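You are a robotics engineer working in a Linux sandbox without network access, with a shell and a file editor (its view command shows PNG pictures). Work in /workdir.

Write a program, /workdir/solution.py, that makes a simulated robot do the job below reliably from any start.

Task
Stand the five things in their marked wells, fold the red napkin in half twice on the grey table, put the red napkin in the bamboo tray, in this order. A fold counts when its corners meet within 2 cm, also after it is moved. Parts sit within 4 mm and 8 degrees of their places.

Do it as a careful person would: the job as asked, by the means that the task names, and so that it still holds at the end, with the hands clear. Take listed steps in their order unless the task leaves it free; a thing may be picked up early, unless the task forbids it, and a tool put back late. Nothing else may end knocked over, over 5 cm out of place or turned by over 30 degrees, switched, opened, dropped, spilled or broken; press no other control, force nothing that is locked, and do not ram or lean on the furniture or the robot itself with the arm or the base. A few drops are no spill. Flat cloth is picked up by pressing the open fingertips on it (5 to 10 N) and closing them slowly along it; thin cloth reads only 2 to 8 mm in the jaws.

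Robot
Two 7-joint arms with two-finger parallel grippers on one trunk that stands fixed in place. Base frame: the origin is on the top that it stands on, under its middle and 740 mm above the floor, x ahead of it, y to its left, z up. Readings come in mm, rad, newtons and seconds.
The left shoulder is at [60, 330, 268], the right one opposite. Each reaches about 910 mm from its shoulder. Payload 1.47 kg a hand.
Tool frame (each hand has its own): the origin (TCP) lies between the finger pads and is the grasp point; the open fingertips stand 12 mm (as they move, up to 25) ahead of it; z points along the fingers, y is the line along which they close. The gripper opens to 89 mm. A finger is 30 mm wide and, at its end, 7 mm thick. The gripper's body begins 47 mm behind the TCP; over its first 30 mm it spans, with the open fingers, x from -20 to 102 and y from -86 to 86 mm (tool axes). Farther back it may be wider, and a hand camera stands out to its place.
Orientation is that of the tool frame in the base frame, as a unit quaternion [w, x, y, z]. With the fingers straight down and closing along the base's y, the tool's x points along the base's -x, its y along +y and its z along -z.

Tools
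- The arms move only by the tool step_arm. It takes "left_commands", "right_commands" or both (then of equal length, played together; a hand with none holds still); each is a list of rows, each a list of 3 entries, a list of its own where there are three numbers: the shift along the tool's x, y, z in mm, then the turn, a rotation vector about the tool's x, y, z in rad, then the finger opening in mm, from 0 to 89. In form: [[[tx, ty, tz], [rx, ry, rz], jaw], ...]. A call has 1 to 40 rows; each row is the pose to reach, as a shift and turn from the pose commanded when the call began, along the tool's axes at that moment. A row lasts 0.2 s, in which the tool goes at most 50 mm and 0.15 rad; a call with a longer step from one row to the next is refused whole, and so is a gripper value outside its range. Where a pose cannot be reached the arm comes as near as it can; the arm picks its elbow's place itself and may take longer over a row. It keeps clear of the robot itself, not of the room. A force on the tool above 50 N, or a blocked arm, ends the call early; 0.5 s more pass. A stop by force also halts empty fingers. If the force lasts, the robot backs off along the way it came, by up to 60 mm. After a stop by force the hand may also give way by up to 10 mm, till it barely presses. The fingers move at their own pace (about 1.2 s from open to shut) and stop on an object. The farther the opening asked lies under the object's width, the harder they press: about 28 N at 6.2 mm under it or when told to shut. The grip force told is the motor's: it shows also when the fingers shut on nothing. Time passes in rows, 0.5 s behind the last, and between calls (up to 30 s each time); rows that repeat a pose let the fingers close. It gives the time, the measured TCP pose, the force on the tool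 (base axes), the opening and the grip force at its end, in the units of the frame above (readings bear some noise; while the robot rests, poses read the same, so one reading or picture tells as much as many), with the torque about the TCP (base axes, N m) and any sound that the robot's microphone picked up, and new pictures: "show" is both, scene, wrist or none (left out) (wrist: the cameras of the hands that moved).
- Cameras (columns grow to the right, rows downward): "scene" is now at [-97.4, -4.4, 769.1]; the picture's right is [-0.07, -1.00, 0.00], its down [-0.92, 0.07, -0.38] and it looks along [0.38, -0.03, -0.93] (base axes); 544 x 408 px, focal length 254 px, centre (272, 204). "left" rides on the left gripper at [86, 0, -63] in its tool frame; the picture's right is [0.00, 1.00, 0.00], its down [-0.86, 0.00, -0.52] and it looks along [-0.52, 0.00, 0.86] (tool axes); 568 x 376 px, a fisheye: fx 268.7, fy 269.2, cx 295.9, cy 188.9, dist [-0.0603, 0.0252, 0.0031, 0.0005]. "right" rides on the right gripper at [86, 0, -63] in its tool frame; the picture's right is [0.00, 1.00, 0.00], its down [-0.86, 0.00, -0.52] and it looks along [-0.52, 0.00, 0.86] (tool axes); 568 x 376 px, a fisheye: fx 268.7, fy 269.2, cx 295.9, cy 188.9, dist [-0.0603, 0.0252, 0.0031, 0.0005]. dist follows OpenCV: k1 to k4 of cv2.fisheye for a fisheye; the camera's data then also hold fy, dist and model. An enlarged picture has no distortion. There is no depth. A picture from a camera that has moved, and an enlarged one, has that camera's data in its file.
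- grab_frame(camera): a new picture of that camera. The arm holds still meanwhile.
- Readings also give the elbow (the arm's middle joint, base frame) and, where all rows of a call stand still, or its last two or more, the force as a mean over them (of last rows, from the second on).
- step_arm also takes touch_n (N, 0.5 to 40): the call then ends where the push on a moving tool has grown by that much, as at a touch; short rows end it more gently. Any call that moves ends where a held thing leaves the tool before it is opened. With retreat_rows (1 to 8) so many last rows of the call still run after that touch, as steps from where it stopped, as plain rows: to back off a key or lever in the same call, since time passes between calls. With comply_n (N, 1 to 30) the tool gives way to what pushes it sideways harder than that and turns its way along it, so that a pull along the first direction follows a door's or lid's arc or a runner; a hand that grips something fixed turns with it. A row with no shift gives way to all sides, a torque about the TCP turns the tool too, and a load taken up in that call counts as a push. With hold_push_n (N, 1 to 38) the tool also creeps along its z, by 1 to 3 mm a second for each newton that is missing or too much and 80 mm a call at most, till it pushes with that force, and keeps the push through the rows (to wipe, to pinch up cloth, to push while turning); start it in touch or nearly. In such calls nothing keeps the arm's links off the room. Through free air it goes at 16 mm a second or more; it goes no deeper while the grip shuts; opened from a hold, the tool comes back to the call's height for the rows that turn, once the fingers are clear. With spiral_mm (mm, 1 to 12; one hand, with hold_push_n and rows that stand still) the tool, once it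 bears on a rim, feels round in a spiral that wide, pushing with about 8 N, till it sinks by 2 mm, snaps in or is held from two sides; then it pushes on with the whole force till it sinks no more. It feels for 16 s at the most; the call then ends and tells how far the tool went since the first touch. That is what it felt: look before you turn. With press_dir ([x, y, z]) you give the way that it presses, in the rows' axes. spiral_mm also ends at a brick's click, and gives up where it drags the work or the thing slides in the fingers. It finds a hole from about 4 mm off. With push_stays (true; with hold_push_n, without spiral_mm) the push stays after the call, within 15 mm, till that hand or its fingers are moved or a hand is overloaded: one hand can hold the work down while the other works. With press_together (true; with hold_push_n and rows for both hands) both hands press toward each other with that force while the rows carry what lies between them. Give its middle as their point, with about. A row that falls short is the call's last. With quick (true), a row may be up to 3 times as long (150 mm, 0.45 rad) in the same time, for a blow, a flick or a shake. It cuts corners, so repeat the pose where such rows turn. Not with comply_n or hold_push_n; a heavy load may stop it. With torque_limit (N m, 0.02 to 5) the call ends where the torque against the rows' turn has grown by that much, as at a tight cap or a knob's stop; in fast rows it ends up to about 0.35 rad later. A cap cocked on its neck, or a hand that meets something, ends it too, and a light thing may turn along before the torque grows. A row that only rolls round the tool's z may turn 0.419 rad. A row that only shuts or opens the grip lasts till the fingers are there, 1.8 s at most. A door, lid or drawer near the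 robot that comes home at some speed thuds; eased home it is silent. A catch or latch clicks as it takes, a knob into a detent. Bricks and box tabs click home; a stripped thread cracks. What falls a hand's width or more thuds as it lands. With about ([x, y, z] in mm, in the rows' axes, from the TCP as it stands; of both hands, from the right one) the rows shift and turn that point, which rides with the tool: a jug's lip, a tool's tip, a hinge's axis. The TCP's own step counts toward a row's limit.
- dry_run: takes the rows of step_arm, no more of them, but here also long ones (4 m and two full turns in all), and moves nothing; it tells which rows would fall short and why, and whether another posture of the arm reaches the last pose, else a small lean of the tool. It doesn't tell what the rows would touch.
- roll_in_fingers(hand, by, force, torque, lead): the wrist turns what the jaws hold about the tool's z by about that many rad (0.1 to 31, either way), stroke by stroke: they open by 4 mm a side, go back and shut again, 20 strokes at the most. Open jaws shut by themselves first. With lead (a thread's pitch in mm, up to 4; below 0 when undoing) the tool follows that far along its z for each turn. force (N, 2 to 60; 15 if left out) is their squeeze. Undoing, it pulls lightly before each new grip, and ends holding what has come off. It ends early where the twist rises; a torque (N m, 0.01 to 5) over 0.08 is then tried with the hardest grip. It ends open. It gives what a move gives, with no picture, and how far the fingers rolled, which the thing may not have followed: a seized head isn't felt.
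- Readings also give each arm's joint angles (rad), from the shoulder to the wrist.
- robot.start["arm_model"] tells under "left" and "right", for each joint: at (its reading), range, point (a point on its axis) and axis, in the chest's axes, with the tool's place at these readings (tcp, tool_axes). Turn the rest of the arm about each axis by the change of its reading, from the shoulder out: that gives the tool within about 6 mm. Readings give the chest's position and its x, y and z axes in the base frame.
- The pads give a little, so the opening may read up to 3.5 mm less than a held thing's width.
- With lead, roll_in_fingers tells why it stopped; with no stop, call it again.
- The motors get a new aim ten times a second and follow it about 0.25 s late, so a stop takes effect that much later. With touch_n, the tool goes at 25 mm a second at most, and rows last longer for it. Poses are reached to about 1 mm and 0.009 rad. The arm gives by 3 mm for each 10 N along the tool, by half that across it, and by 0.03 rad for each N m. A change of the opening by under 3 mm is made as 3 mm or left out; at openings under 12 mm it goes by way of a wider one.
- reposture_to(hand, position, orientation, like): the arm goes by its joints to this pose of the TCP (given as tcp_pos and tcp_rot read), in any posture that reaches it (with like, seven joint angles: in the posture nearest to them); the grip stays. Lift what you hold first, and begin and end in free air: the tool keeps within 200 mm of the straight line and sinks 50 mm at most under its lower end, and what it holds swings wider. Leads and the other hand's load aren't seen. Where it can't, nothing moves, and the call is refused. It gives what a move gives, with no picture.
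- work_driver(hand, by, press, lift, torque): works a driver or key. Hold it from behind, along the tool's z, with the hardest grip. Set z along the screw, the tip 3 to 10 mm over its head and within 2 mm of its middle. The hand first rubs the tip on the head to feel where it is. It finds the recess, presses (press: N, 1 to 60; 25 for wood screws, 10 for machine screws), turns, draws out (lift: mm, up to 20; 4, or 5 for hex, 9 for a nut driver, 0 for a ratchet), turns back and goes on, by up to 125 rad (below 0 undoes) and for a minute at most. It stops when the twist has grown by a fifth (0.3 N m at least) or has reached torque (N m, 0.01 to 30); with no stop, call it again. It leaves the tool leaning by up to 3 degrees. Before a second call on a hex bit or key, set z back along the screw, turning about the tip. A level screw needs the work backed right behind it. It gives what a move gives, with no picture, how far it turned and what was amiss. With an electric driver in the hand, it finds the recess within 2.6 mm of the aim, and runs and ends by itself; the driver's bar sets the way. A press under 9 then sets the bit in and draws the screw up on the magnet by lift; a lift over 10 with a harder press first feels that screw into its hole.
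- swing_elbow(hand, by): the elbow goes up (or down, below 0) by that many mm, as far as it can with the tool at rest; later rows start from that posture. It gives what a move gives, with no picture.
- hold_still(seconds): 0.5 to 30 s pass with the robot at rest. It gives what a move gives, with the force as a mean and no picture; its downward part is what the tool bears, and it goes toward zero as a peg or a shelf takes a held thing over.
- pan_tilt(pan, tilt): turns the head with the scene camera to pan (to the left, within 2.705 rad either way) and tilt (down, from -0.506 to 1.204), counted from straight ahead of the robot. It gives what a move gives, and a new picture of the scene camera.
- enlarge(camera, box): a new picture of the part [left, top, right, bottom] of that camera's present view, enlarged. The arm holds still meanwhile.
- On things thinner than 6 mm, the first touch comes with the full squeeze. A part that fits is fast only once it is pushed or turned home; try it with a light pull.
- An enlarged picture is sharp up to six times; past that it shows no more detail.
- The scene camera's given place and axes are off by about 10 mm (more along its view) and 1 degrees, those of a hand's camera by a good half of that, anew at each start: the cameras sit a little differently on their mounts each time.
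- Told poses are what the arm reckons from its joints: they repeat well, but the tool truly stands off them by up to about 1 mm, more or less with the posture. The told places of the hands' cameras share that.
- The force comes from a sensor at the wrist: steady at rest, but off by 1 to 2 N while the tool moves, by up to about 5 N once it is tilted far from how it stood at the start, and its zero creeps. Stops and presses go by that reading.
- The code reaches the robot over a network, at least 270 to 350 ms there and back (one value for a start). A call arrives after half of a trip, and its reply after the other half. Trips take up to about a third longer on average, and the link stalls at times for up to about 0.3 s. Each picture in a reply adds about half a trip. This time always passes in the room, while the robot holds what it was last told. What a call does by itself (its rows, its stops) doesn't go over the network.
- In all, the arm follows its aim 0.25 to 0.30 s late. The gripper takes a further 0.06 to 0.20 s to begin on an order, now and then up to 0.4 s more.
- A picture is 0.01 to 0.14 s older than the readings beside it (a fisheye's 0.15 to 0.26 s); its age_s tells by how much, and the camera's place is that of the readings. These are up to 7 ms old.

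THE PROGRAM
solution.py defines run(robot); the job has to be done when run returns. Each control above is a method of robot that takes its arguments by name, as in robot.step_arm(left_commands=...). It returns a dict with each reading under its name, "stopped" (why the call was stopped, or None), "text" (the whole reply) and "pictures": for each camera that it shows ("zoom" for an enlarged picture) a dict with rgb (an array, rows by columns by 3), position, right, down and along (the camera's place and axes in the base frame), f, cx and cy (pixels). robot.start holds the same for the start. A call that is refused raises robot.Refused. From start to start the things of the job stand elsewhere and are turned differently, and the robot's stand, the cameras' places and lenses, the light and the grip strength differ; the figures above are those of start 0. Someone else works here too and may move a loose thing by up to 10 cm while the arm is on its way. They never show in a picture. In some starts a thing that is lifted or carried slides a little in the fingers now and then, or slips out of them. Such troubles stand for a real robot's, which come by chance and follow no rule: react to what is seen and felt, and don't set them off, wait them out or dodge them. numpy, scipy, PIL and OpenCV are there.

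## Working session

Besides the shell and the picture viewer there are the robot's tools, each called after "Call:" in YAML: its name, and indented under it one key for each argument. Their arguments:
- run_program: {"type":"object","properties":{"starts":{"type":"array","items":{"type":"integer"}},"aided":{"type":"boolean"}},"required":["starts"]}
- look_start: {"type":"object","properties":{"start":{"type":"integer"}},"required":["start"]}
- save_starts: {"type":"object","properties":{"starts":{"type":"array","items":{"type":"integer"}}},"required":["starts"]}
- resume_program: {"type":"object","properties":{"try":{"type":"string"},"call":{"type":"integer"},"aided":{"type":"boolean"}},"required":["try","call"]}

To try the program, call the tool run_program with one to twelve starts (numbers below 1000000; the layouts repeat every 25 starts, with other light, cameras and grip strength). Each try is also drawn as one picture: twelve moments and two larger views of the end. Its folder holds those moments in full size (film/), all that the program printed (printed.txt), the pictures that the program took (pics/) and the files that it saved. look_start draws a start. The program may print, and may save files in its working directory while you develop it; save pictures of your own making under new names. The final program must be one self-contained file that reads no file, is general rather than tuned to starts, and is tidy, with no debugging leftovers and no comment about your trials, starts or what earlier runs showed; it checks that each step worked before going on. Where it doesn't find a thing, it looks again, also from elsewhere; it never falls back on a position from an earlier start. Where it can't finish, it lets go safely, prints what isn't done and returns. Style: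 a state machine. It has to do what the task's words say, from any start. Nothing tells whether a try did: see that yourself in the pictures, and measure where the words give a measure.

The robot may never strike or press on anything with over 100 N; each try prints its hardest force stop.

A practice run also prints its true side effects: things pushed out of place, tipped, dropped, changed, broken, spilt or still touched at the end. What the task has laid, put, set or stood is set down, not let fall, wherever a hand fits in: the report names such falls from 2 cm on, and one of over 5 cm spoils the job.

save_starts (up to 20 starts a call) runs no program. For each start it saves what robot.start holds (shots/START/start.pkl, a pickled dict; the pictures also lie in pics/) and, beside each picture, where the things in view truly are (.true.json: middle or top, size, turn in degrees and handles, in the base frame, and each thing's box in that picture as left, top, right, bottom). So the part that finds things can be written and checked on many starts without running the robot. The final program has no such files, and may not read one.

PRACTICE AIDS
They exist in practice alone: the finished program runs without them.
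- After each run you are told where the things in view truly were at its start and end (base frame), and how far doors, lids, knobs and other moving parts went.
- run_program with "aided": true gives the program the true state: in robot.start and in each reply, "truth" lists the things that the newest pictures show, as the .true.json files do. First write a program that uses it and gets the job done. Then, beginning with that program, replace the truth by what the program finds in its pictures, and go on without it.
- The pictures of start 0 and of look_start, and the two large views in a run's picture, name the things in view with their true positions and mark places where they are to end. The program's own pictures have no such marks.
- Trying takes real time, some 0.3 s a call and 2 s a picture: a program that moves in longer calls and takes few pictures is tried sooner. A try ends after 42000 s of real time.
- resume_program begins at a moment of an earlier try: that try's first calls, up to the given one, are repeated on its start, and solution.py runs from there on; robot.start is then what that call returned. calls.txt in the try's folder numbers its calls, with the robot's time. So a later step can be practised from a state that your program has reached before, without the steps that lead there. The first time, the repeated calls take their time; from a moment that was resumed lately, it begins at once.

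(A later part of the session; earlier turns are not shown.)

```bash
cd /workdir; ls; wc -l src/*; cat build.py; cat src/a_motion.py
```

```text
build.py
dev
pics
runs
shots
solution.py
src
src_v1
start0
tab.py
  412 src/a_motion.py
  226 src/b_vision.py
  213 src/c_things.py
  174 src/d_cloth.py
  331 src/e_hands.py
  514 src/f_job.py
 1870 total
"""build.py [dev tail files...]: concatenates src/*.py (and dev tails) into solution.py"""
import sys,glob
text=''.join(open(f).read() for f in sorted(glob.glob('src/*.py')))
for f in sys.argv[1:]: text+='\n\n'+open(f).read()
open('solution.py','w').write(text); compile(text,'solution.py','exec'); print(len(text.split('\n')),'lines')
from collections import Counter
from dataclasses import dataclass, replace
from functools import lru_cache
from itertools import combinations, islice, permutations, product

import cv2
import numpy as np
from scipy.optimize import least_squares
from scipy.spatial.transform import Rotation

PI = np.pi
HANDS = ("left", "right")
UP = np.array([0.0, 0.0, 1.0])

# Lengths are in mm and angles in rad, in the base frame. A hand's pose is the array
# [x, y, z, heading, pitch, roll]: heading is the way its camera side faces. A positive pitch
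# swings the fingers from straight down toward that way, a positive roll to the left of it.

WALL_X = -115.0         # no part of an arm's axis goes farther back than this
FOOT_ROOM = 74.0        # the hand stays this far from the axis of an arm's foot
FINGERTIP = 23.5        # nearly shut fingertips stand this far ahead of the TCP
GIVE = 0.3              # of an arm along its tool, for each newton
HOVER = 170.0           # at this height a hand is clear of all that stands on the table
LEFT_PARK = np.array([0, -0.1, -0.8, 2.0, 0, 1.3, -2.0])    # joint angles, clear of the tray


class Trouble(Exception):
    """A step did not work out."""


# ---------------------------------------------------------------- geometry

def unit(angle):
    return np.array([np.cos(angle), np.sin(angle)])


def angle_of(vector):
    return float(np.arctan2(vector[1], vector[0]))


def wrap(angle):
    return (angle + PI) % (2 * PI) - PI


def length(vector):
    return np.linalg.norm(vector, axis=-1)


def turned(points, angle):
    """Plane points turned about the origin."""
    c, s = np.cos(angle), np.sin(angle)
    return np.asarray(points) @ np.array([[c, s], [-s, c]])


def at_height(points, z):
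    points = np.asarray(points, float)
    return np.concatenate([points, np.zeros(points.shape[:-1] + (1,)) + z], axis=-1)


def ring(count):
    return unit(np.arange(count) * 2 * PI / count).T


def matrix_of(rotvec):
    return cv2.Rodrigues(np.asarray(rotvec, float))[0]


def rotvec_of(matrix):
    return Rotation.from_matrix(matrix).as_rotvec()


def pose_of(xy, z, heading, pitch=0.0, roll=0.0):
    return np.array([xy[0], xy[1], z, heading, pitch, roll], float)


def axes_of(pose):
    """The tool's axes as the columns of a matrix."""
    (c, s), (cp, sp), (cr, sr) = unit(pose[3:]).T
    pitched = np.array([[cp * c, s, sp * c], [cp * s, -c, sp * s], [sp, 0.0, -cp]])
    return pitched @ [[1, 0, 0], [0, cr, -sr], [0, sr, cr]]


def raised(pose, by):
    return pose + [0, 0, by, 0, 0, 0]


def hovering(pose):
    return raised(pose, max(0.0, HOVER - pose[2]))


def shifted(pose, by):
    return pose + [by[0], by[1], 0, 0, 0, 0]


def steps_between(start, goal, stride, turn=0.14):
    """Poses from after start up to goal, at most stride and turn apart."""
    change = goal - start
    count = int(np.ceil(max(length(change[:3]) / stride, length(change[3:]) / turn, 1)))
    return [start + change * (i + 1) / count for i in range(count)]


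def finger_length(opening):
    """How far the fingertips stand ahead of the TCP."""
    return FINGERTIP - 11.5 * (opening / 89) ** 2.6


@lru_cache
def hand_points(opening):
    """Points all over the fingers, knuckles, camera and the body's near end, in the tool frame."""
    half = opening / 2
    parts = [((-15, 15), (half, half + 8), (6, FINGERTIP)),
             ((-15, 15), (half, half + 13), (-20, 5)),
             ((-15, 15), (half, half + 20), (-33, -20)),
             ((-15, 15), (half, half + 32), (-47, -34)),
             ((-20, 20), (0, max(half + 42, 60)), (-77, -47)),
             ((30, 102), (0, 22), (-85, -45)),
             ((-42, 42), (0, 55), (-140, -80))]
    points = []
    for part in parts:
        lines = [np.linspace(a, b, int(np.ceil((b - a) / 11)) + 1) for a, b in part]
        points.append(np.stack(np.meshgrid(*lines), -1).reshape(-1, 3))
    points = np.vstack(points)
    return np.vstack([points, points * [1, -1, 1]])


def paced(starts, goals, stride):
    """Straight tracks of equal length that bring each hand through its goals, all in step."""
    tracks = {hand: [starts[hand]] for hand in goals}
    for stage in zip(*goals.values()):
        count = max(len(steps_between(track[-1], goal, stride)) for track, goal in zip(tracks.values(), stage))
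        for track, goal in zip(tracks.values(), stage):
            track += list(np.linspace(track[-1], goal, count + 1)[1:])
    return {hand: track[1:] for hand, track in tracks.items()}


# ---------------------------------------------------------------- arms

HAND_BALLS = np.array([[0, 0, 0, 25], [0, 28, -55, 32], [0, -28, -55, 32], [70, 0, -65, 36],
                       [0, 0, -110, 48], [0, 0, -180, 48]])     # middle and radius, in the tool frame


def room_between(one, other):
    """The least room between two sets of balls."""
    return (length(one[:, None, :3] - other[:, :3]) - one[:, 3:] - other[:, 3]).min()


class Arm:
    """Kinematics of one arm, to foresee where its joints and its elbow will go."""

    def __init__(self, model, chest):
        self.zero = np.array(model["at"])
        self.low, self.high = np.array(model["range"]).T
        self.points = np.array(model["point"]) + chest
        self.axes = np.array(model["axis"]) / length(model["axis"])[:, None]
        self.tcp = np.array(model["tcp"]) + chest
        self.tool = np.array(model["tool_axes"]).T
        self.foot = self.points[0, :2]

    def forward(self, joints):
        """The TCP, the tool's axes, and a point and the direction of each joint's axis."""
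        turn, shift = np.eye(3), np.zeros(3)
        points, axes = np.empty((7, 3)), np.empty((7, 3))
        for i in range(7):
            points[i], axes[i] = turn @ self.points[i] + shift, turn @ self.axes[i]
            step = matrix_of(axes[i] * (joints[i] - self.zero[i]))
            turn, shift = step @ turn, step @ (shift - points[i]) + points[i]
        return turn @ self.tcp + shift, turn @ self.tool, points, axes

    def solve(self, pose, joints, free=np.ones(7), rounds=10):
        """Joint angles for the pose by least change of the free joints, or None."""
        want, usable = axes_of(pose), free
        for _ in range(rounds):
            tcp, tool, points, axes = self.forward(joints)
            error = np.r_[(pose[:3] - tcp) / 300, cv2.Rodrigues(want @ tool.T)[0].ravel()]
            if np.abs(error).max() < 2e-3:
                return joints
            jacobian = np.vstack([np.cross(axes, tcp - points).T / 300, axes.T]) * usable
            change = jacobian.T @ np.linalg.solve(jacobian @ jacobian.T + 1e-4 * np.eye(6), error)
            wanted = joints + change / max(1.0, 2 * np.abs(change).max())
            joints = np.clip(wanted, self.low + 0.05, self.high - 0.05)
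            usable = usable * (joints == wanted)
        return None

    def is_sound(self, joints):
        """Whether there is such a posture and its elbow is off the wall."""
        return joints is not None and self.forward(joints)[2][2:5, 0].min() > WALL_X

    def posture(self, pose):
        """Joint angles for the pose with the elbow as straight up as it can be, or None."""
        wrist = pose[:3] - 247 * axes_of(pose)[:, 2]
        bearing, side = angle_of(wrist[:2] - self.foot), np.sign(self.axes[0, 2])
        seed = np.array([side * bearing, 0, 0, 2.0, 0, 1.1, side * wrap(bearing - pose[3])])
        joints = self.solve(pose, seed, np.array([1, 1, 0, 1, 1, 1, 1]), 30)
        joints = self.solve(pose, seed, rounds=30) if joints is None else joints
        return joints if self.is_sound(joints) else None

    def follow(self, joints, poses):
        """Joint angles after the poses are followed in turn; None if that is unsound."""
        for pose in poses:
            joints = self.solve(pose, joints)
            if not self.is_sound(joints):
                return None
        return joints

    def meets_wall(self, joints, poses):
        """Whether following the poses would swing the elbow back toward the wall."""
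        limit = min(WALL_X - 20, self.forward(joints)[2][2:5, 0].min() - 5)
        for pose in poses:
            joints = self.solve(pose, joints)
            if joints is None or self.forward(joints)[2][2:5, 0].min() < limit:
                return joints is not None
        return False

    def foot_room(self, pose, opening):
        """How near the hand comes to the axis of its own arm's foot."""
        return length((hand_points(opening) @ axes_of(pose).T + pose[:3])[:, :2] - self.foot).min()

    def balls(self, joints):
        """Balls that fill the arm and its hand, as rows of middle and radius."""
        tcp, tool, points, _ = self.forward(joints)
        links = [np.linspace(points[a], points[b], 6) for a, b in ((1, 3), (3, 5))]
        column = np.linspace(at_height(self.foot, 0), points[1], 5)
        return np.vstack([np.c_[np.vstack([column, *links]), np.full(17, 48)],
                          np.c_[HAND_BALLS[:, :3] @ tool.T + tcp, HAND_BALLS[:, 3]]])

    def elbow_lean(self, joints):
        """How far the elbow stands beside the upright plane through shoulder and wrist."""
        points = self.forward(joints)[2][:, :2] - self.foot
        return abs(turned(points[3], -angle_of(points[4]))[1])


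class Rig:
    """The robot's controls in terms of poses in the base frame."""

    def __init__(self, robot):
        self.robot = robot
        self.reading = robot.start
        chest = np.array(robot.start["chest position"])
        self.arms = {hand: Arm(robot.start["arm_model"][hand], chest) for hand in HANDS}
        self.jaw = {hand: min(89.0, self.gap(hand)) for hand in HANDS}
        self.aim = {hand: self.measured(hand) for hand in HANDS}
        self.fix = {camera: np.zeros(6) for camera in HANDS + ("scene",)}

    def gap(self, hand):
        return float(self.reading[hand + "_finger_gap"])

    def force(self, hand):
        return np.array(self.reading[hand + "_force"], float)

    def joints(self, hand):
        return np.array(self.reading[hand + "_joint angles"], float)

    def measured(self, hand):
        w, x, y, z = self.reading[hand + "_tcp_rot"]
        return (np.array(self.reading[hand + "_tcp_pos"], float),
                Rotation.from_quat([x, y, z, w]).as_matrix())

    def pose(self, hand):
        """The pose last commanded."""
        place, axes = self.aim[hand]
        return np.r_[place, angle_of(axes[:, 0]), np.arcsin(axes[2, 0]), np.arctan2(-axes[2, 1], -axes[2, 2])]

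    def rows(self, hand, poses, jaws):
        place, axes = self.aim[hand]
        return [[(axes.T @ (pose[:3] - place)).tolist(),
                 rotvec_of(axes.T @ axes_of(pose)).tolist(), float(jaw)]
                for pose, jaw in zip(poses, jaws)]

    def play(self, tracks, jaws=None, **options):
        """Plays a list of poses for each hand, together. Returns why it stopped, or None.

        jaws gives a hand one opening, or one for each pose.
        """
        if any(self.arms[hand].meets_wall(self.joints(hand), poses) for hand, poses in tracks.items()):
            return "an elbow would meet the wall"
        count = max(len(poses) for poses in tracks.values())
        jaws = {hand: np.zeros(count) + (jaws or {}).get(hand, self.jaw[hand]) for hand in tracks}
        first = 0
        while first < count:
            last = min(count, first + 40)
            while max(abs(poses[last - 1][3] - poses[first][3]) for poses in tracks.values()) > 2.7:
                last -= 1
            commands = {hand + "_commands": self.rows(hand, poses[first:last], jaws[hand][first:last])
                        for hand, poses in tracks.items()}
            self.reading = self.robot.step_arm(**commands, **options)
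            stopped = self.reading["stopped"]
            for hand, poses in tracks.items():
                self.jaw[hand] = float(jaws[hand][last - 1])
                self.aim[hand] = poses[last - 1][:3].copy(), axes_of(poses[last - 1])
                if "hold_push_n" in options and not stopped:
                    self.aim[hand][0][2] = self.measured(hand)[0][2] - GIVE * self.force(hand)[2]
                elif stopped or self.lag(hand) > 6:
                    self.aim[hand] = self.measured(hand)
            if stopped:
                return stopped
            first = last
        return None

    def lag(self, hand):
        return float(length(self.measured(hand)[0] - self.aim[hand][0]))

    def lines(self, goals, stride=45.0):
        """Tracks in straight lines through each hand's goals, turning the short way to the first."""
        starts = {hand: self.pose(hand) for hand in goals}
        for hand, start in starts.items():
            start[3] = goals[hand][0][3] + wrap(start[3] - goals[hand][0][3])
        return paced(starts, goals, stride)

    def move(self, goals, stride=45.0, jaw=None):
        """Moves the hands in straight lines through their goals, and checks that they arrive."""
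        stopped = self.play(self.lines(goals, stride), None if jaw is None else dict.fromkeys(goals, jaw))
        if stopped or any(length(self.measured(hand)[0] - poses[-1][:3]) > 6 for hand, poses in goals.items()):
            raise Trouble(stopped or "a hand fell short of its goal")

    def feel(self, goals, stride, force):
        """Moves the hands slowly toward their goals. Returns whether they met something."""
        return bool(self.play(self.lines(goals, stride), touch_n=force))

    def set_jaws(self, hands, opening):
        self.play({hand: [self.pose(hand)] for hand in hands}, dict.fromkeys(hands, opening))

    def reaches(self, goals):
        """Whether the robot itself finds each hand's goals in reach, taken in turn."""
        commands = {hand + "_commands": self.rows(hand, poses, [self.jaw[hand]] * len(poses))
                    for hand, poses in goals.items()}
        return "short" not in self.robot.dry_run(**commands)["text"]

    def can_follow(self, hand, goals):
        """Whether an arm can take its hand through the goals from its present posture, and stay sound."""
        poses = self.lines({hand: goals})[hand]
        return self.arms[hand].follow(self.joints(hand), poses) is not None and self.reaches({hand: goals})

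    def room_along(self, goals, obstacles):
        """The least room between the arms while the hands go through their goals.

        It is below zero where an arm cannot follow, or meets one of the balls given as obstacles.
        """
        tracks = paced({hand: poses[0] for hand, poses in goals.items()}, goals, 70)
        joints = {hand: self.arms[hand].posture(poses[0]) for hand, poses in goals.items()}
        room = np.inf
        for stage in zip(*tracks.values()):
            for hand, pose in zip(tracks, stage):
                if joints[hand] is not None:
                    joints[hand] = self.arms[hand].follow(joints[hand], [pose])
                if joints[hand] is None:
                    return -np.inf
            arms = [self.arms[hand].balls(joints[hand]) for hand in joints]
            room = min([room] + [room_between(*pair) for pair in combinations(arms, 2)])
            if room < 0 or room_between(np.vstack(arms), obstacles) < 0:
                return -np.inf
        return room

    def repose(self, hand, joints):
        """Brings an arm into a posture by its joints, through free air."""
        place, axes = self.arms[hand].forward(joints)[:2]
        x, y, z, w = Rotation.from_matrix(axes).as_quat()
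        try:
            self.reading = self.robot.reposture_to(hand=hand, position=place.tolist(),
                                                   orientation=[w, x, y, z], like=joints.tolist())
        except self.robot.Refused as refusal:
            raise Trouble(f"the {hand} arm cannot change its posture: {refusal}")
        self.aim[hand] = place, axes
        if self.reading["stopped"] or self.lag(hand) > 6:
            self.aim[hand] = self.measured(hand)
            raise Trouble(f"the {hand} arm did not arrive")

    def park_left(self):
        if np.abs(self.joints("left") - LEFT_PARK).max() > 0.3:
            self.repose("left", LEFT_PARK)

    def route(self, hand, goal):
        """A straight way to the goal that keeps the arm sound and its elbow up, or None."""
        arm, poses = self.arms[hand], self.lines({hand: [goal]})[hand]
        joints = arm.follow(self.joints(hand), poses)
        return poses if joints is not None and arm.elbow_lean(joints) < 90 else None

    def travel(self, hand, goal, jaw=None):
        """Takes an empty hand to a pose in free air: straight if it can, else by its joints."""
        poses = self.route(hand, goal)
        if poses is None or self.play({hand: poses}, None if jaw is None else {hand: jaw}) \
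                or length(self.measured(hand)[0] - goal[:3]) > 6:
            joints = self.arms[hand].posture(goal)
            if joints is None:
                raise Trouble(f"the {hand} hand cannot reach its goal")
            self.repose(hand, joints)
            if jaw is not None and abs(jaw - self.gap(hand)) > 2:
                self.set_jaws([hand], jaw)

    def look(self, camera, around=None):
        """A new picture at rest: the whole view, or enlarged so that it just holds the points."""
        self.reading = self.robot.hold_still(seconds=0.5)
        if around is None:
            picture = self.robot.grab_frame(camera=camera)["pictures"][camera]
        else:
            whole = self.foreseen(camera)
            pixels = whole.project(np.asarray(around, float))
            size = np.array(whole.rgb.shape[1::-1])
            box = np.r_[np.clip(pixels.min(0), 0, size - 20), np.clip(pixels.max(0) + 1, 20, size)]
            picture = self.robot.enlarge(camera=camera, box=[int(v) for v in box])["pictures"]["zoom"]
        return View(picture, self.fix[camera], self.hand_of(camera))

    def hand_of(self, camera):
        return (*self.measured(camera), self.gap(camera)) if camera in HANDS else None

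    def foreseen(self, camera):
        """The camera's view from where it is now, with the picture taken at the start."""
        picture = dict(self.robot.start["pictures"][camera])
        if camera in HANDS:
            place, axes = self.measured(camera)
            picture["position"] = place + axes @ CAMERA_PLACE
            picture["right"], picture["down"], picture["along"] = CAMERA_AXES @ axes.T
        return View(picture, self.fix[camera])
```

```bash
cd /workdir; cat src/b_vision.py src/c_things.py
```

```text
# ---------------------------------------------------------------- cameras

CAMERA_PLACE = np.array([86.0, 0.0, -63.0])
CAMERA_AXES = np.array([[0, 1, 0], [-0.8555, 0, -0.5178], [-0.5178, 0, 0.8555]])
STRAIGHT_DOWN = 0.544   # the pitch at which a hand's camera looks straight down


class View:
    """A picture and its camera. fix is the camera's true shift and turn on its mount."""

    def __init__(self, picture, fix, hand=None):
        self.picture, self.hand = picture, hand
        self.rgb = np.asarray(picture["rgb"], np.float32)
        self.focal = np.array([picture["f"], picture.get("fy", picture["f"])], float)
        self.centre = np.array([picture["cx"], picture["cy"]], float) - 0.5
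        self.dist = picture["dist"] if picture.get("model") == "fisheye" else None
        self.mount(fix)

    def mount(self, fix):
        told = np.array([self.picture[name] for name in ("right", "down", "along")], float)
        self.place = np.array(self.picture["position"], float) + fix[:3] @ told
        self.axes = matrix_of(fix[3:]).T @ told

    def project(self, points):
        local = (points - self.place) @ self.axes.T
        flat = local[..., :2] / np.maximum(local[..., 2:], 1.0)
        if self.dist is not None:
            radius = np.maximum(length(flat), 1e-9)
            slant = np.arctan(radius)
            bent = slant * np.polyval([*self.dist[::-1], 1.0], slant ** 2)
            flat = flat * (bent / radius)[..., None]
        return flat * self.focal + self.centre

    def sample(self, image, points, outside=0):
        """The image's values where a two-dimensional array of points is seen."""
        return cv2.remap(image, self.project(points).astype(np.float32), None, cv2.INTER_LINEAR,
                         borderValue=(outside,) * 4)

    def open_part(self):
        """1 where the picture shows the room, 0 where it shows the hand or lies off the lens."""
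        mask = np.ones(self.rgb.shape[:2], np.float32)
        if self.dist is not None:
            rows, columns = np.indices(mask.shape)
            mask[np.hypot(columns - self.centre[0], rows - self.centre[1]) > 1.04 * self.focal[0]] = 0
        if self.hand is not None:
            place, axes, opening = self.hand
            half, tip = opening / 2, finger_length(max(opening, 0.0)) + 2
            boxes = [((-17, 17), (side * (half - 2), side * (half + wide)), ends)
                     for side in (-1, 1) for wide, ends in ((14, (-25, tip)), (38, (-60, tip - 44)))]
            for box in boxes + [((-20, 24), (-90, 90), (-70, -45))]:
                corners = np.stack(np.meshgrid(*[np.linspace(*ends, 3) for ends in box]), -1)
                pixels = self.project(corners.reshape(-1, 3) @ axes.T + place)
                cv2.fillConvexPoly(mask, cv2.convexHull(np.clip(pixels, -9e3, 9e3).astype(np.int32)), 0)
        return mask


class Plan:
    """A square grid of places in a level plane; rows run along x and columns along y."""

    def __init__(self, low, high, cell):
        self.low, self.cell = np.array(low, float), cell
        lines = [np.arange(a, b, cell) for a, b in zip(low, high)]
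        self.places = np.stack(np.meshgrid(*lines, indexing="ij"), -1)

    def draw(self, view, image, z, outside=0):
        return view.sample(image, at_height(self.places, z), outside)

    def place_of(self, pixels):
        """Places of (column, row) pairs."""
        return self.low + np.asarray(pixels, float)[..., ::-1] * self.cell

    def pixel_of(self, places):
        return ((np.asarray(places, float) - self.low) / self.cell)[..., ::-1]


def blurred(image, sigma):
    return cv2.GaussianBlur(image, (0, 0), sigma)


def trace_circle(view, image, middle, z, radius, reach, rising=False, mask=None):
    """Follows a level circle's edge, looking reach to either side of where it is expected.

    Returns its middle, its radius and the share of its round that was seen as an edge.
    rising asks for an image that grows brighter outward.
    """
    ways, middle = ring(72), np.array(middle, float)
    mask = view.open_part() if mask is None else mask
    share = 0.0
    for span in (reach, max(reach / 2.5, 1.2), 1.2):
        offsets = np.linspace(-span, span, 41)
        points = at_height(middle + ways[:, None] * (radius + offsets)[:, None], z)
        slope = np.gradient(view.sample(image, points).reshape(72, 41, -1), offsets, axis=1)
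        slope = slope.mean(-1) if rising else length(slope)
        slope[:, [0, -1]] = 0
        best = slope.argmax(1)
        usable = (view.sample(mask, points).min(1) > 0.99) & (slope.max(1) > 1.5) & (best > 1) & (best < 39)
        if usable.sum() < 12:
            return middle, radius, 0.0
        design, edges = np.c_[ways, np.ones(72)][usable], offsets[best][usable]
        weights, change = np.ones(len(edges)), np.zeros(3)
        for scale in (span, span / 2, span / 4, 0.35, 0.35):
            change = np.linalg.solve((design.T * weights) @ design + np.diag([0.05, 0.05, 2.0]),
                                     (design.T * weights) @ edges)
            weights = 1 / (1 + ((edges - design @ change) / scale) ** 2) ** 2
        middle, radius = middle + change[:2], radius + change[2]
        share = np.sum(np.abs(edges - design @ change) < 0.6) / 72
    return middle, radius, share


# ---------------------------------------------------------------- tray

TRAY_SIZE = np.array([300.0, 258.0])
TRAY_RIM = 20.0
TRAY_FLOOR = 5.0
TRAY_OPEN = np.array([[-64.0, -123.0], [144.0, 123.0]])    # the open part, from the tray's middle
WELL_TOP = 21.5
WELLS = np.array([[-112.0, y] for y in (-100.0, -54.0, -6.0, 39.0, 90.0)])
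WELL_RADII = np.array([16.0, 16.0, 18.0, 13.0, 28.0])


def on_tray(tray, points):
    """Base-frame places of points given in the frame of a tray at (x, y, turn)."""
    return tray[:2] + turned(points, tray[2])


def beyond_tray(tray, places):
    """How far places lie outside the tray; below zero they lie within it."""
    return (np.abs(turned(places - tray[:2], -tray[2])) - TRAY_SIZE / 2).max(-1)


def corners_of(low, high):
    return np.array([low, [high[0], low[1]], high, [low[0], high[1]]], float)


def find_tray(view):
    """The tray's rough (x, y, turn): a yellow rectangle of its size with no yellow round it."""
    plan = Plan((-20, -400), (680, 660), 5.0)
    red, green, blue = np.moveaxis(plan.draw(view, blurred(view.rgb, 1.0), TRAY_RIM) + 8, -1, 0)
    tint = np.log(np.sqrt(red * green) / blue)
    grey = np.median(tint[np.abs(plan.places - (250, 0)).max(-1) < 220])
    yellow = ((tint - grey > 0.22) & (green > 0.62 * red) & (green > 45)).astype(np.float32)
    offsets = Plan((-225, -225), (226, 226), 5.0).places
    best = (0.0, None)
    for turn in np.radians(np.arange(-24, 25, 3)):
        beyond = beyond_tray(np.array([0, 0, turn]), offsets)
        inner, outer = beyond < 0, (beyond > 0) & (beyond < 30)
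        pattern = (inner / inner.sum() - 0.8 * outer / outer.sum()).astype(np.float32)
        score = cv2.filter2D(yellow, -1, pattern, borderType=cv2.BORDER_CONSTANT)
        if score.max() > best[0]:
            best = score.max(), np.r_[plan.places.reshape(-1, 2)[score.argmax()], turn]
    return best[1] if best[0] > 0.5 else None


def find_wells(view, tray, wanted, reach):
    """Middles of the wanted wells, by number, that are seen within reach of where they were."""
    light = blurred(view.rgb[..., :2].mean(-1), 0.8)
    mask = view.open_part()
    middles = on_tray(tray, WELLS)
    margin = reach + 45
    plan = Plan(middles.min(0) - margin, middles.max(0) + margin, 1.0)
    flat = blurred(np.log(plan.draw(view, light, WELL_TOP) + 10), 1.5)
    clear = cv2.erode(plan.draw(view, mask, WELL_TOP), np.ones((9, 9)))
    slopes = np.array(np.gradient(flat)) * clear
    slopes *= 0.03 / np.maximum(np.hypot(*slopes), 0.03)
    offsets = Plan((-32, -32), (33, 33), 1.0).places
    rims = {}
    for i in wanted:
        band = np.exp(-0.5 * (length(offsets) - WELL_RADII[i]) ** 2)
        outward = offsets / np.maximum(length(offsets), 1)[..., None] * (band / band.sum())[..., None]
        rims[i] = sum(cv2.filter2D(slopes[k].astype(np.float32), -1, outward[..., k]) for k in (0, 1))
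    shifts = Plan((-reach, -reach), (reach + 1, reach + 1), 1.0).places
    broad = {i: cv2.dilate(rim, np.ones((7, 7))) + rim for i, rim in rims.items()}
    best = (-np.inf, middles)
    for turn in np.radians(np.arange(-6, 7, 2)):
        row = middles[2] + turned(middles - middles[2], turn)
        score = sum(cv2.remap(broad[i], plan.pixel_of(row[i] + shifts).astype(np.float32), None, 1)
                    for i in wanted) - 0.01 * abs(turn)
        if score.max() > best[0]:
            best = score.max(), row + shifts.reshape(-1, 2)[score.argmax()]
    found = {}
    for i in wanted:
        near = np.where(length(plan.places - best[1][i]) < 7, rims[i], -1)
        guess = plan.places.reshape(-1, 2)[near.argmax()]
        middle, radius, share = trace_circle(view, light, guess, WELL_TOP, WELL_RADII[i], 3.0, True, mask)
        if share > 0.5 and abs(radius / WELL_RADII[i] - 1) < 0.12:
            found[i] = middle
    return found


def word_slimness(view, tray, well):
    """Length over height of the word that is printed beside a well."""
    cells = Plan((-84, WELLS[well, 1] - 23), (-66, WELLS[well, 1] + 23), 0.4).places
    light = view.sample(view.rgb.mean(-1), at_height(on_tray(tray, cells), WELL_TOP))
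    paper = cv2.morphologyEx(blurred(light, 1.0), cv2.MORPH_CLOSE, np.ones((11, 11)))
    ink = 1 - blurred(light, 1.0) / np.maximum(paper, 1)
    across, along = cells[ink > 0.45 * np.percentile(ink, 98)].T
    return np.ptp(np.percentile(along, [3, 97])) / max(np.ptp(np.percentile(across, [8, 92])), 1.0)


def read_labels(view, tray):
    """The well for each label. Three go by their size; PEPPER is a slimmer word than SALT."""
    salt, pepper = sorted((0, 1), key=lambda well: word_slimness(view, tray, well))
    return {"SALT": salt, "PEPPER": pepper, "OIL": 2, "PICKS": 3, "WATER": 4}


def calibrate(sightings, tray, fix, known):
    """Fits the tray's place, and the camera's mount unless it is known, to the wells as seen.

    sightings lists (view, well numbers, pixels). Returns the tray, the camera's fix and
    the largest miss in mm.
    """
    def misses(values):
        found = []
        for view, numbers, pixels in sightings:
            view.mount(values[3:])
            wells = at_height(on_tray(values[:3], WELLS[numbers]), WELL_TOP)
            found.append((view.project(wells) - pixels) * (view.place[2] - WELL_TOP) / view.focal)
        return np.concatenate(found).ravel()

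    guess = np.r_[tray, fix]
    spread = np.r_[100, 100, 0.1, np.array([5, 5, 8, 0.01, 0.01, 0.01]) * (0.02 if known else 1)]
    fit = least_squares(lambda values: np.r_[misses(values) / 0.5, (values - guess) / spread],
                        guess, x_scale=spread)
    return fit.x[:3], fit.x[3:], np.abs(misses(fit.x)).max()


# ---------------------------------------------------------------- the five things

@dataclass(frozen=True)
class Kind:
    """A thing's shape, its look and where it is gripped."""
    name: str
    label: str      # of its well
    radius: float   # where it is gripped
    height: float
    top: float      # radius of its top
    shade: tuple    # its side against the table: log brightness, log red/green, log blue/green
    grip: float     # height of the TCP on it
    reach: float    # how far the TCP stands short of its axis

    @property
    def opening(self):
        return 2 * self.radius + 20


KINDS = (Kind("toothpick case", "PICKS", 12, 72, 12.3, (-0.75, -0.18, 0.16), 66, 13),
         Kind("water cup", "WATER", 28.5, 72, 29.2, (-0.5, 0.0, 0.0), 74, 11),
         Kind("oil cruet", "OIL", 17, 76, 12.4, (-0.75, -0.13, -0.38), 54, 13),
         Kind("pepper shaker", "PEPPER", 15, 63, 14.2, (-1.05, 0.0, 0.0), 58, 14),
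         Kind("salt shaker", "SALT", 15, 63, 14.2, (-0.1, 0.04, -0.07), 58, 14))
GRIP_PITCH = 0.8
PLACING_HEADING = 2.07  # from the tray's x axis; leaves the fingers room among the wells
CARRY_HEIGHT = 95.0     # of a carried thing's foot
LEAST_SCORE = 0.15


def shades_of(view):
    """Log brightness, log red/green and log blue/green of each pixel, against the table's grey."""
    red, green, blue = np.moveaxis(np.log(blurred(view.rgb, 0.7) + 5), -1, 0)
    shades = np.stack([(red + green + blue) / 3, red - green, blue - green], -1)
    table = Plan((120, -420), (480, 80), 8.0)
    samples = table.draw(view, shades, 0)[table.draw(view, view.open_part(), 0) > 0.99]
    unred = samples[:, 1] < np.percentile(samples[:, 1], 10) + 0.25
    return shades - np.median(samples[unred], axis=0)


def edge_ways(image, seen):
    """The cosine and the sine of twice each cell's slope angle, fading where there is no edge."""
    along_x, along_y = np.gradient(blurred(image, 0.7), axis=(0, 1))
    xx, yy, xy = [(a * b).sum(-1) for a, b in ((along_x,) * 2, (along_y,) * 2, (along_x, along_y))]
    weight = seen / (xx + yy + 0.05 ** 2)
    return (xx - yy) * weight, 2 * xy * weight


def bell(offsets, sigma):
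    return np.exp(-0.5 * (offsets / sigma) ** 2)


def mean_under(image, weights):
    return cv2.filter2D(image, -1, weights / np.abs(weights).sum())


def ring_evidence(image, seen, radius):
    """For each cell of a plan, how fully edges run round it at that many cells."""
    offsets = Plan((-int(radius) - 3,) * 2, (int(radius) + 4,) * 2, 1.0).places
    band = bell(length(offsets) - radius, 0.7)
    twice = unit(2 * np.arctan2(offsets[..., 1], offsets[..., 0]))
    return sum(cv2.filter2D(edges, -1, band * part) for edges, part in zip(edge_ways(image, seen), twice)) / band.sum()


def standing_scores(views, kinds, plan, floor=0.0):
    """How well each kind's top edge and side shade fit at each place of the plan."""
    scores = {kind: np.full(plan.places.shape[:2], 0.3 * np.log(0.1)) for kind in kinds}
    counts = {kind: np.full(plan.places.shape[:2], 0.3) for kind in kinds}
    for view in views:
        shades, mask = shades_of(view), view.open_part()
        sides = [plan.draw(view, shades, floor + z) for z in (22, 30, 38)]
        for kind in kinds:
            top = floor + kind.height
            seen = cv2.erode(plan.draw(view, mask, top), np.ones((5, 5)))
            edge = ring_evidence(plan.draw(view, shades, top), seen, kind.top / plan.cell)
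            match = np.mean([1 / (1 + (((side - kind.shade) / (0.4, 0.13, 0.15)) ** 2).sum(-1))
                             for side in sides], axis=0)
            fit = blurred(edge * (0.2 + 0.8 * match), 0.6)
            scores[kind] += seen * np.log(np.maximum(fit, 0.02))
            counts[kind] += seen
    return {kind: np.exp(scores[kind] / counts[kind]) for kind in kinds}


def find_things(views, kinds, plan, free):
    """Places of those of the kinds that stand on the plan's free cells, no two in one spot."""
    choices = []
    for kind, score in standing_scores(views, kinds, plan).items():
        score *= free
        peaks = [(LEAST_SCORE, kind, None)]
        while len(peaks) < 4 and score.max() > LEAST_SCORE:
            place = plan.places.reshape(-1, 2)[score.argmax()]
            peaks.append((score.max(), kind, place))
            score[length(plan.places - place) < 22] = 0
        choices.append(peaks)

    def worth(choice):
        standing = [(kind, place) for _, kind, place in choice if place is not None]
        apart = all(length(p - q) > a.radius + b.radius - 4 for (a, p), (b, q) in combinations(standing, 2))
        return apart * sum(score for score, _, _ in choice)

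    return {kind: place for _, kind, place in max(product(*choices), key=worth) if place is not None}


def trace_top(view, kind, place, floor, reach, mask=None):
    """The middle of a thing's top, if its round edge shows within reach of the place."""
    shades, z = blurred(np.log(view.rgb + 10), 0.6), floor + kind.height
    mask = view.open_part() if mask is None else mask
    plan = Plan(place - reach - kind.top - 6, place + reach + kind.top + 6, 1.0)
    evidence = ring_evidence(2 * plan.draw(view, shades, z), plan.draw(view, mask, z), kind.top)
    guess = plan.places.reshape(-1, 2)[np.argmax(evidence * (length(plan.places - place) < reach))]
    middle, radius, share = trace_circle(view, 60 * shades, guess, z, kind.top, 3.0, mask=mask)
    return middle if share > 0.55 and abs(radius / kind.top - 1) < 0.17 else None


def grip_pose(kind, place, floor, heading):
    """The hand's pose that grips a thing whose foot is at that place and height."""
    return pose_of(place - kind.reach * unit(heading), floor + kind.grip, heading, GRIP_PITCH)


def clearance(pose, opening, others):
    """The least room between the hand and the other things, given as (kind, place, floor)."""
    points = hand_points(opening) @ axes_of(pose).T + pose[:3]
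    room = [np.hypot(np.maximum(length(points[:, :2] - place) - kind.radius, 0),
                     np.maximum(points[:, 2] - floor - kind.height, 0)).min()
            for kind, place, floor in others]
    return min(room, default=np.inf)


def approach_pose(grip):
    """From here the hand's camera sees the thing that it is about to grip."""
    return raised(shifted(grip, -25 * unit(grip[3])), 68)


def carry_poses(kind, grip, well, heading):
    """From the grip up, round the robot's trunk, to where the well shows beyond the thing."""
    behind = well - (2.3 * kind.top + 30) * unit(heading)
    return [raised(grip, CARRY_HEIGHT), grip_pose(kind, (max(grip[0], 310), -50), CARRY_HEIGHT, heading),
            grip_pose(kind, behind, CARRY_HEIGHT, heading)]


def ways_to_grip(arm, kind, place, others, well, placing_heading):
    """Grips by which the thing can be taken to its well, the best first, as (hold, heading)."""
    rated = []
    for slant, shy in product(np.radians(np.arange(-176, 177, 8)), (0, 4)):
        hold, heading = replace(kind, reach=kind.reach + shy), angle_of(place - arm.foot) + slant
        grip = grip_pose(hold, place, 0.0, heading)
        room = clearance(grip, kind.opening, others)
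        if room > 3 and arm.foot_room(grip, kind.opening) > FOOT_ROOM:
            rated.append((min(room, 20) - 3 * abs(slant - 1.6) - 3 * shy, hold, heading, grip))
    for _, hold, heading, grip in sorted(rated, key=lambda way: -way[0]):
        stops = [approach_pose(grip), grip, *carry_poses(hold, grip, well, placing_heading)]
        joints = arm.posture(stops[0])
        poses = [pose for a, b in zip(stops, stops[1:]) for pose in steps_between(a, b, 60, 0.3)]
        if joints is not None and arm.follow(joints, poses) is not None:
            yield hold, heading


# ---- a thing that has fallen over

FALLEN_PITCH = -0.35    # of the grip on it; a quarter turn upward from there stands it on its far end
LEAST_LYING_SCORE = 0.14
LEAST_MARKS = 0.12      # the contrast on a thing's top


def find_fallen(views, kind, plan, free, turns, floor=0.0):
    """The score, place and turn at which the long edges, ends and shade of a lying thing fit best."""
    size = 2 * int(kind.height / 4 + 8)
    offsets = Plan((-size,) * 2, (size + 1,) * 2, plan.cell).places
    scores, counts = np.full((len(turns), *plan.places.shape[:2]), 0.3 * np.log(0.05)), 0.3
    for view in views:
        shades = shades_of(view)
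        flank, back = [plan.draw(view, shades, floor + share * kind.radius) for share in (1.0, 1.85)]
        seen = cv2.erode(plan.draw(view, view.open_part(), floor + kind.radius), np.ones((5, 5)))
        edges = np.array([edge_ways(flank, seen), edge_ways(back, seen)])
        match = 1 / (1 + (((flank - kind.shade) / (0.6, 0.13, 0.15)) ** 2).sum(-1))
        for score, turn in zip(scores, turns):
            along, across = np.moveaxis(turned(offsets, -turn), -1, 0)
            on_flank, on_back = np.tensordot(edges, unit(2 * turn), (1, 0))
            within, wide = np.abs(along) < 0.45 * kind.height, np.abs(across) < 0.7 * kind.radius
            one, other = [np.maximum(mean_under(-on_flank, within * bell(across - side * kind.radius, 2.5)), 0)
                          for side in (-1.05, 1.05)]
            ends = np.maximum(mean_under(on_back, wide * bell(np.abs(along) - kind.height / 2, 2.5)), 0)
            fit = np.sqrt(one * other) * (0.3 + 2 * ends) * (0.2 + 0.8 * mean_under(match, 1.0 * within * wide))
            score += seen * np.log(np.maximum(fit, 0.02))
        counts += seen
    scores = np.exp(scores / counts) * free
    turn, row, column = np.unravel_index(scores.argmax(), scores.shape)
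    return scores.max(), plan.places[row, column], turns[turn]


def end_marks(view, kind, place, floor, heading):
    """The contrast on the end of a lying thing that points toward heading. Its foot is plain."""
    spots = Plan((-kind.radius - 12,) * 2, (kind.radius + 12.5,) * 2, 1.0).places
    face = view.sample(np.log(view.rgb + 10), at_height(
        place + kind.height / 2 * unit(heading) + spots[..., :1] * unit(heading + PI / 2),
        floor + kind.radius + spots[..., 1:]))
    rim = np.maximum(*[ring_evidence(2 * face, 1.0, radius) for radius in (kind.top, kind.radius)])
    middle = spots.reshape(-1, 2)[np.argmax(rim * (length(spots) < 8))]
    return face.mean(-1)[length(spots - middle) < 0.65 * kind.top].std()


def fallen_grip(kind, place, floor, heading, pitch=FALLEN_PITCH):
    """The hand's pose that grips a lying thing near the end that points toward heading."""
    return pose_of(place + (kind.grip - 5 - kind.height / 2 - 15 * (pitch - FALLEN_PITCH)) * unit(heading),
                   floor + max(30.0, kind.radius + 10), heading, pitch)


def stood_up(kind, place, heading):
    """The pose in which that grip has the thing standing at the place."""
    short = max(30.0 - kind.radius, 10.0)
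    return pose_of(place - short * unit(heading), kind.grip - 5, heading, FALLEN_PITCH + PI / 2)
```

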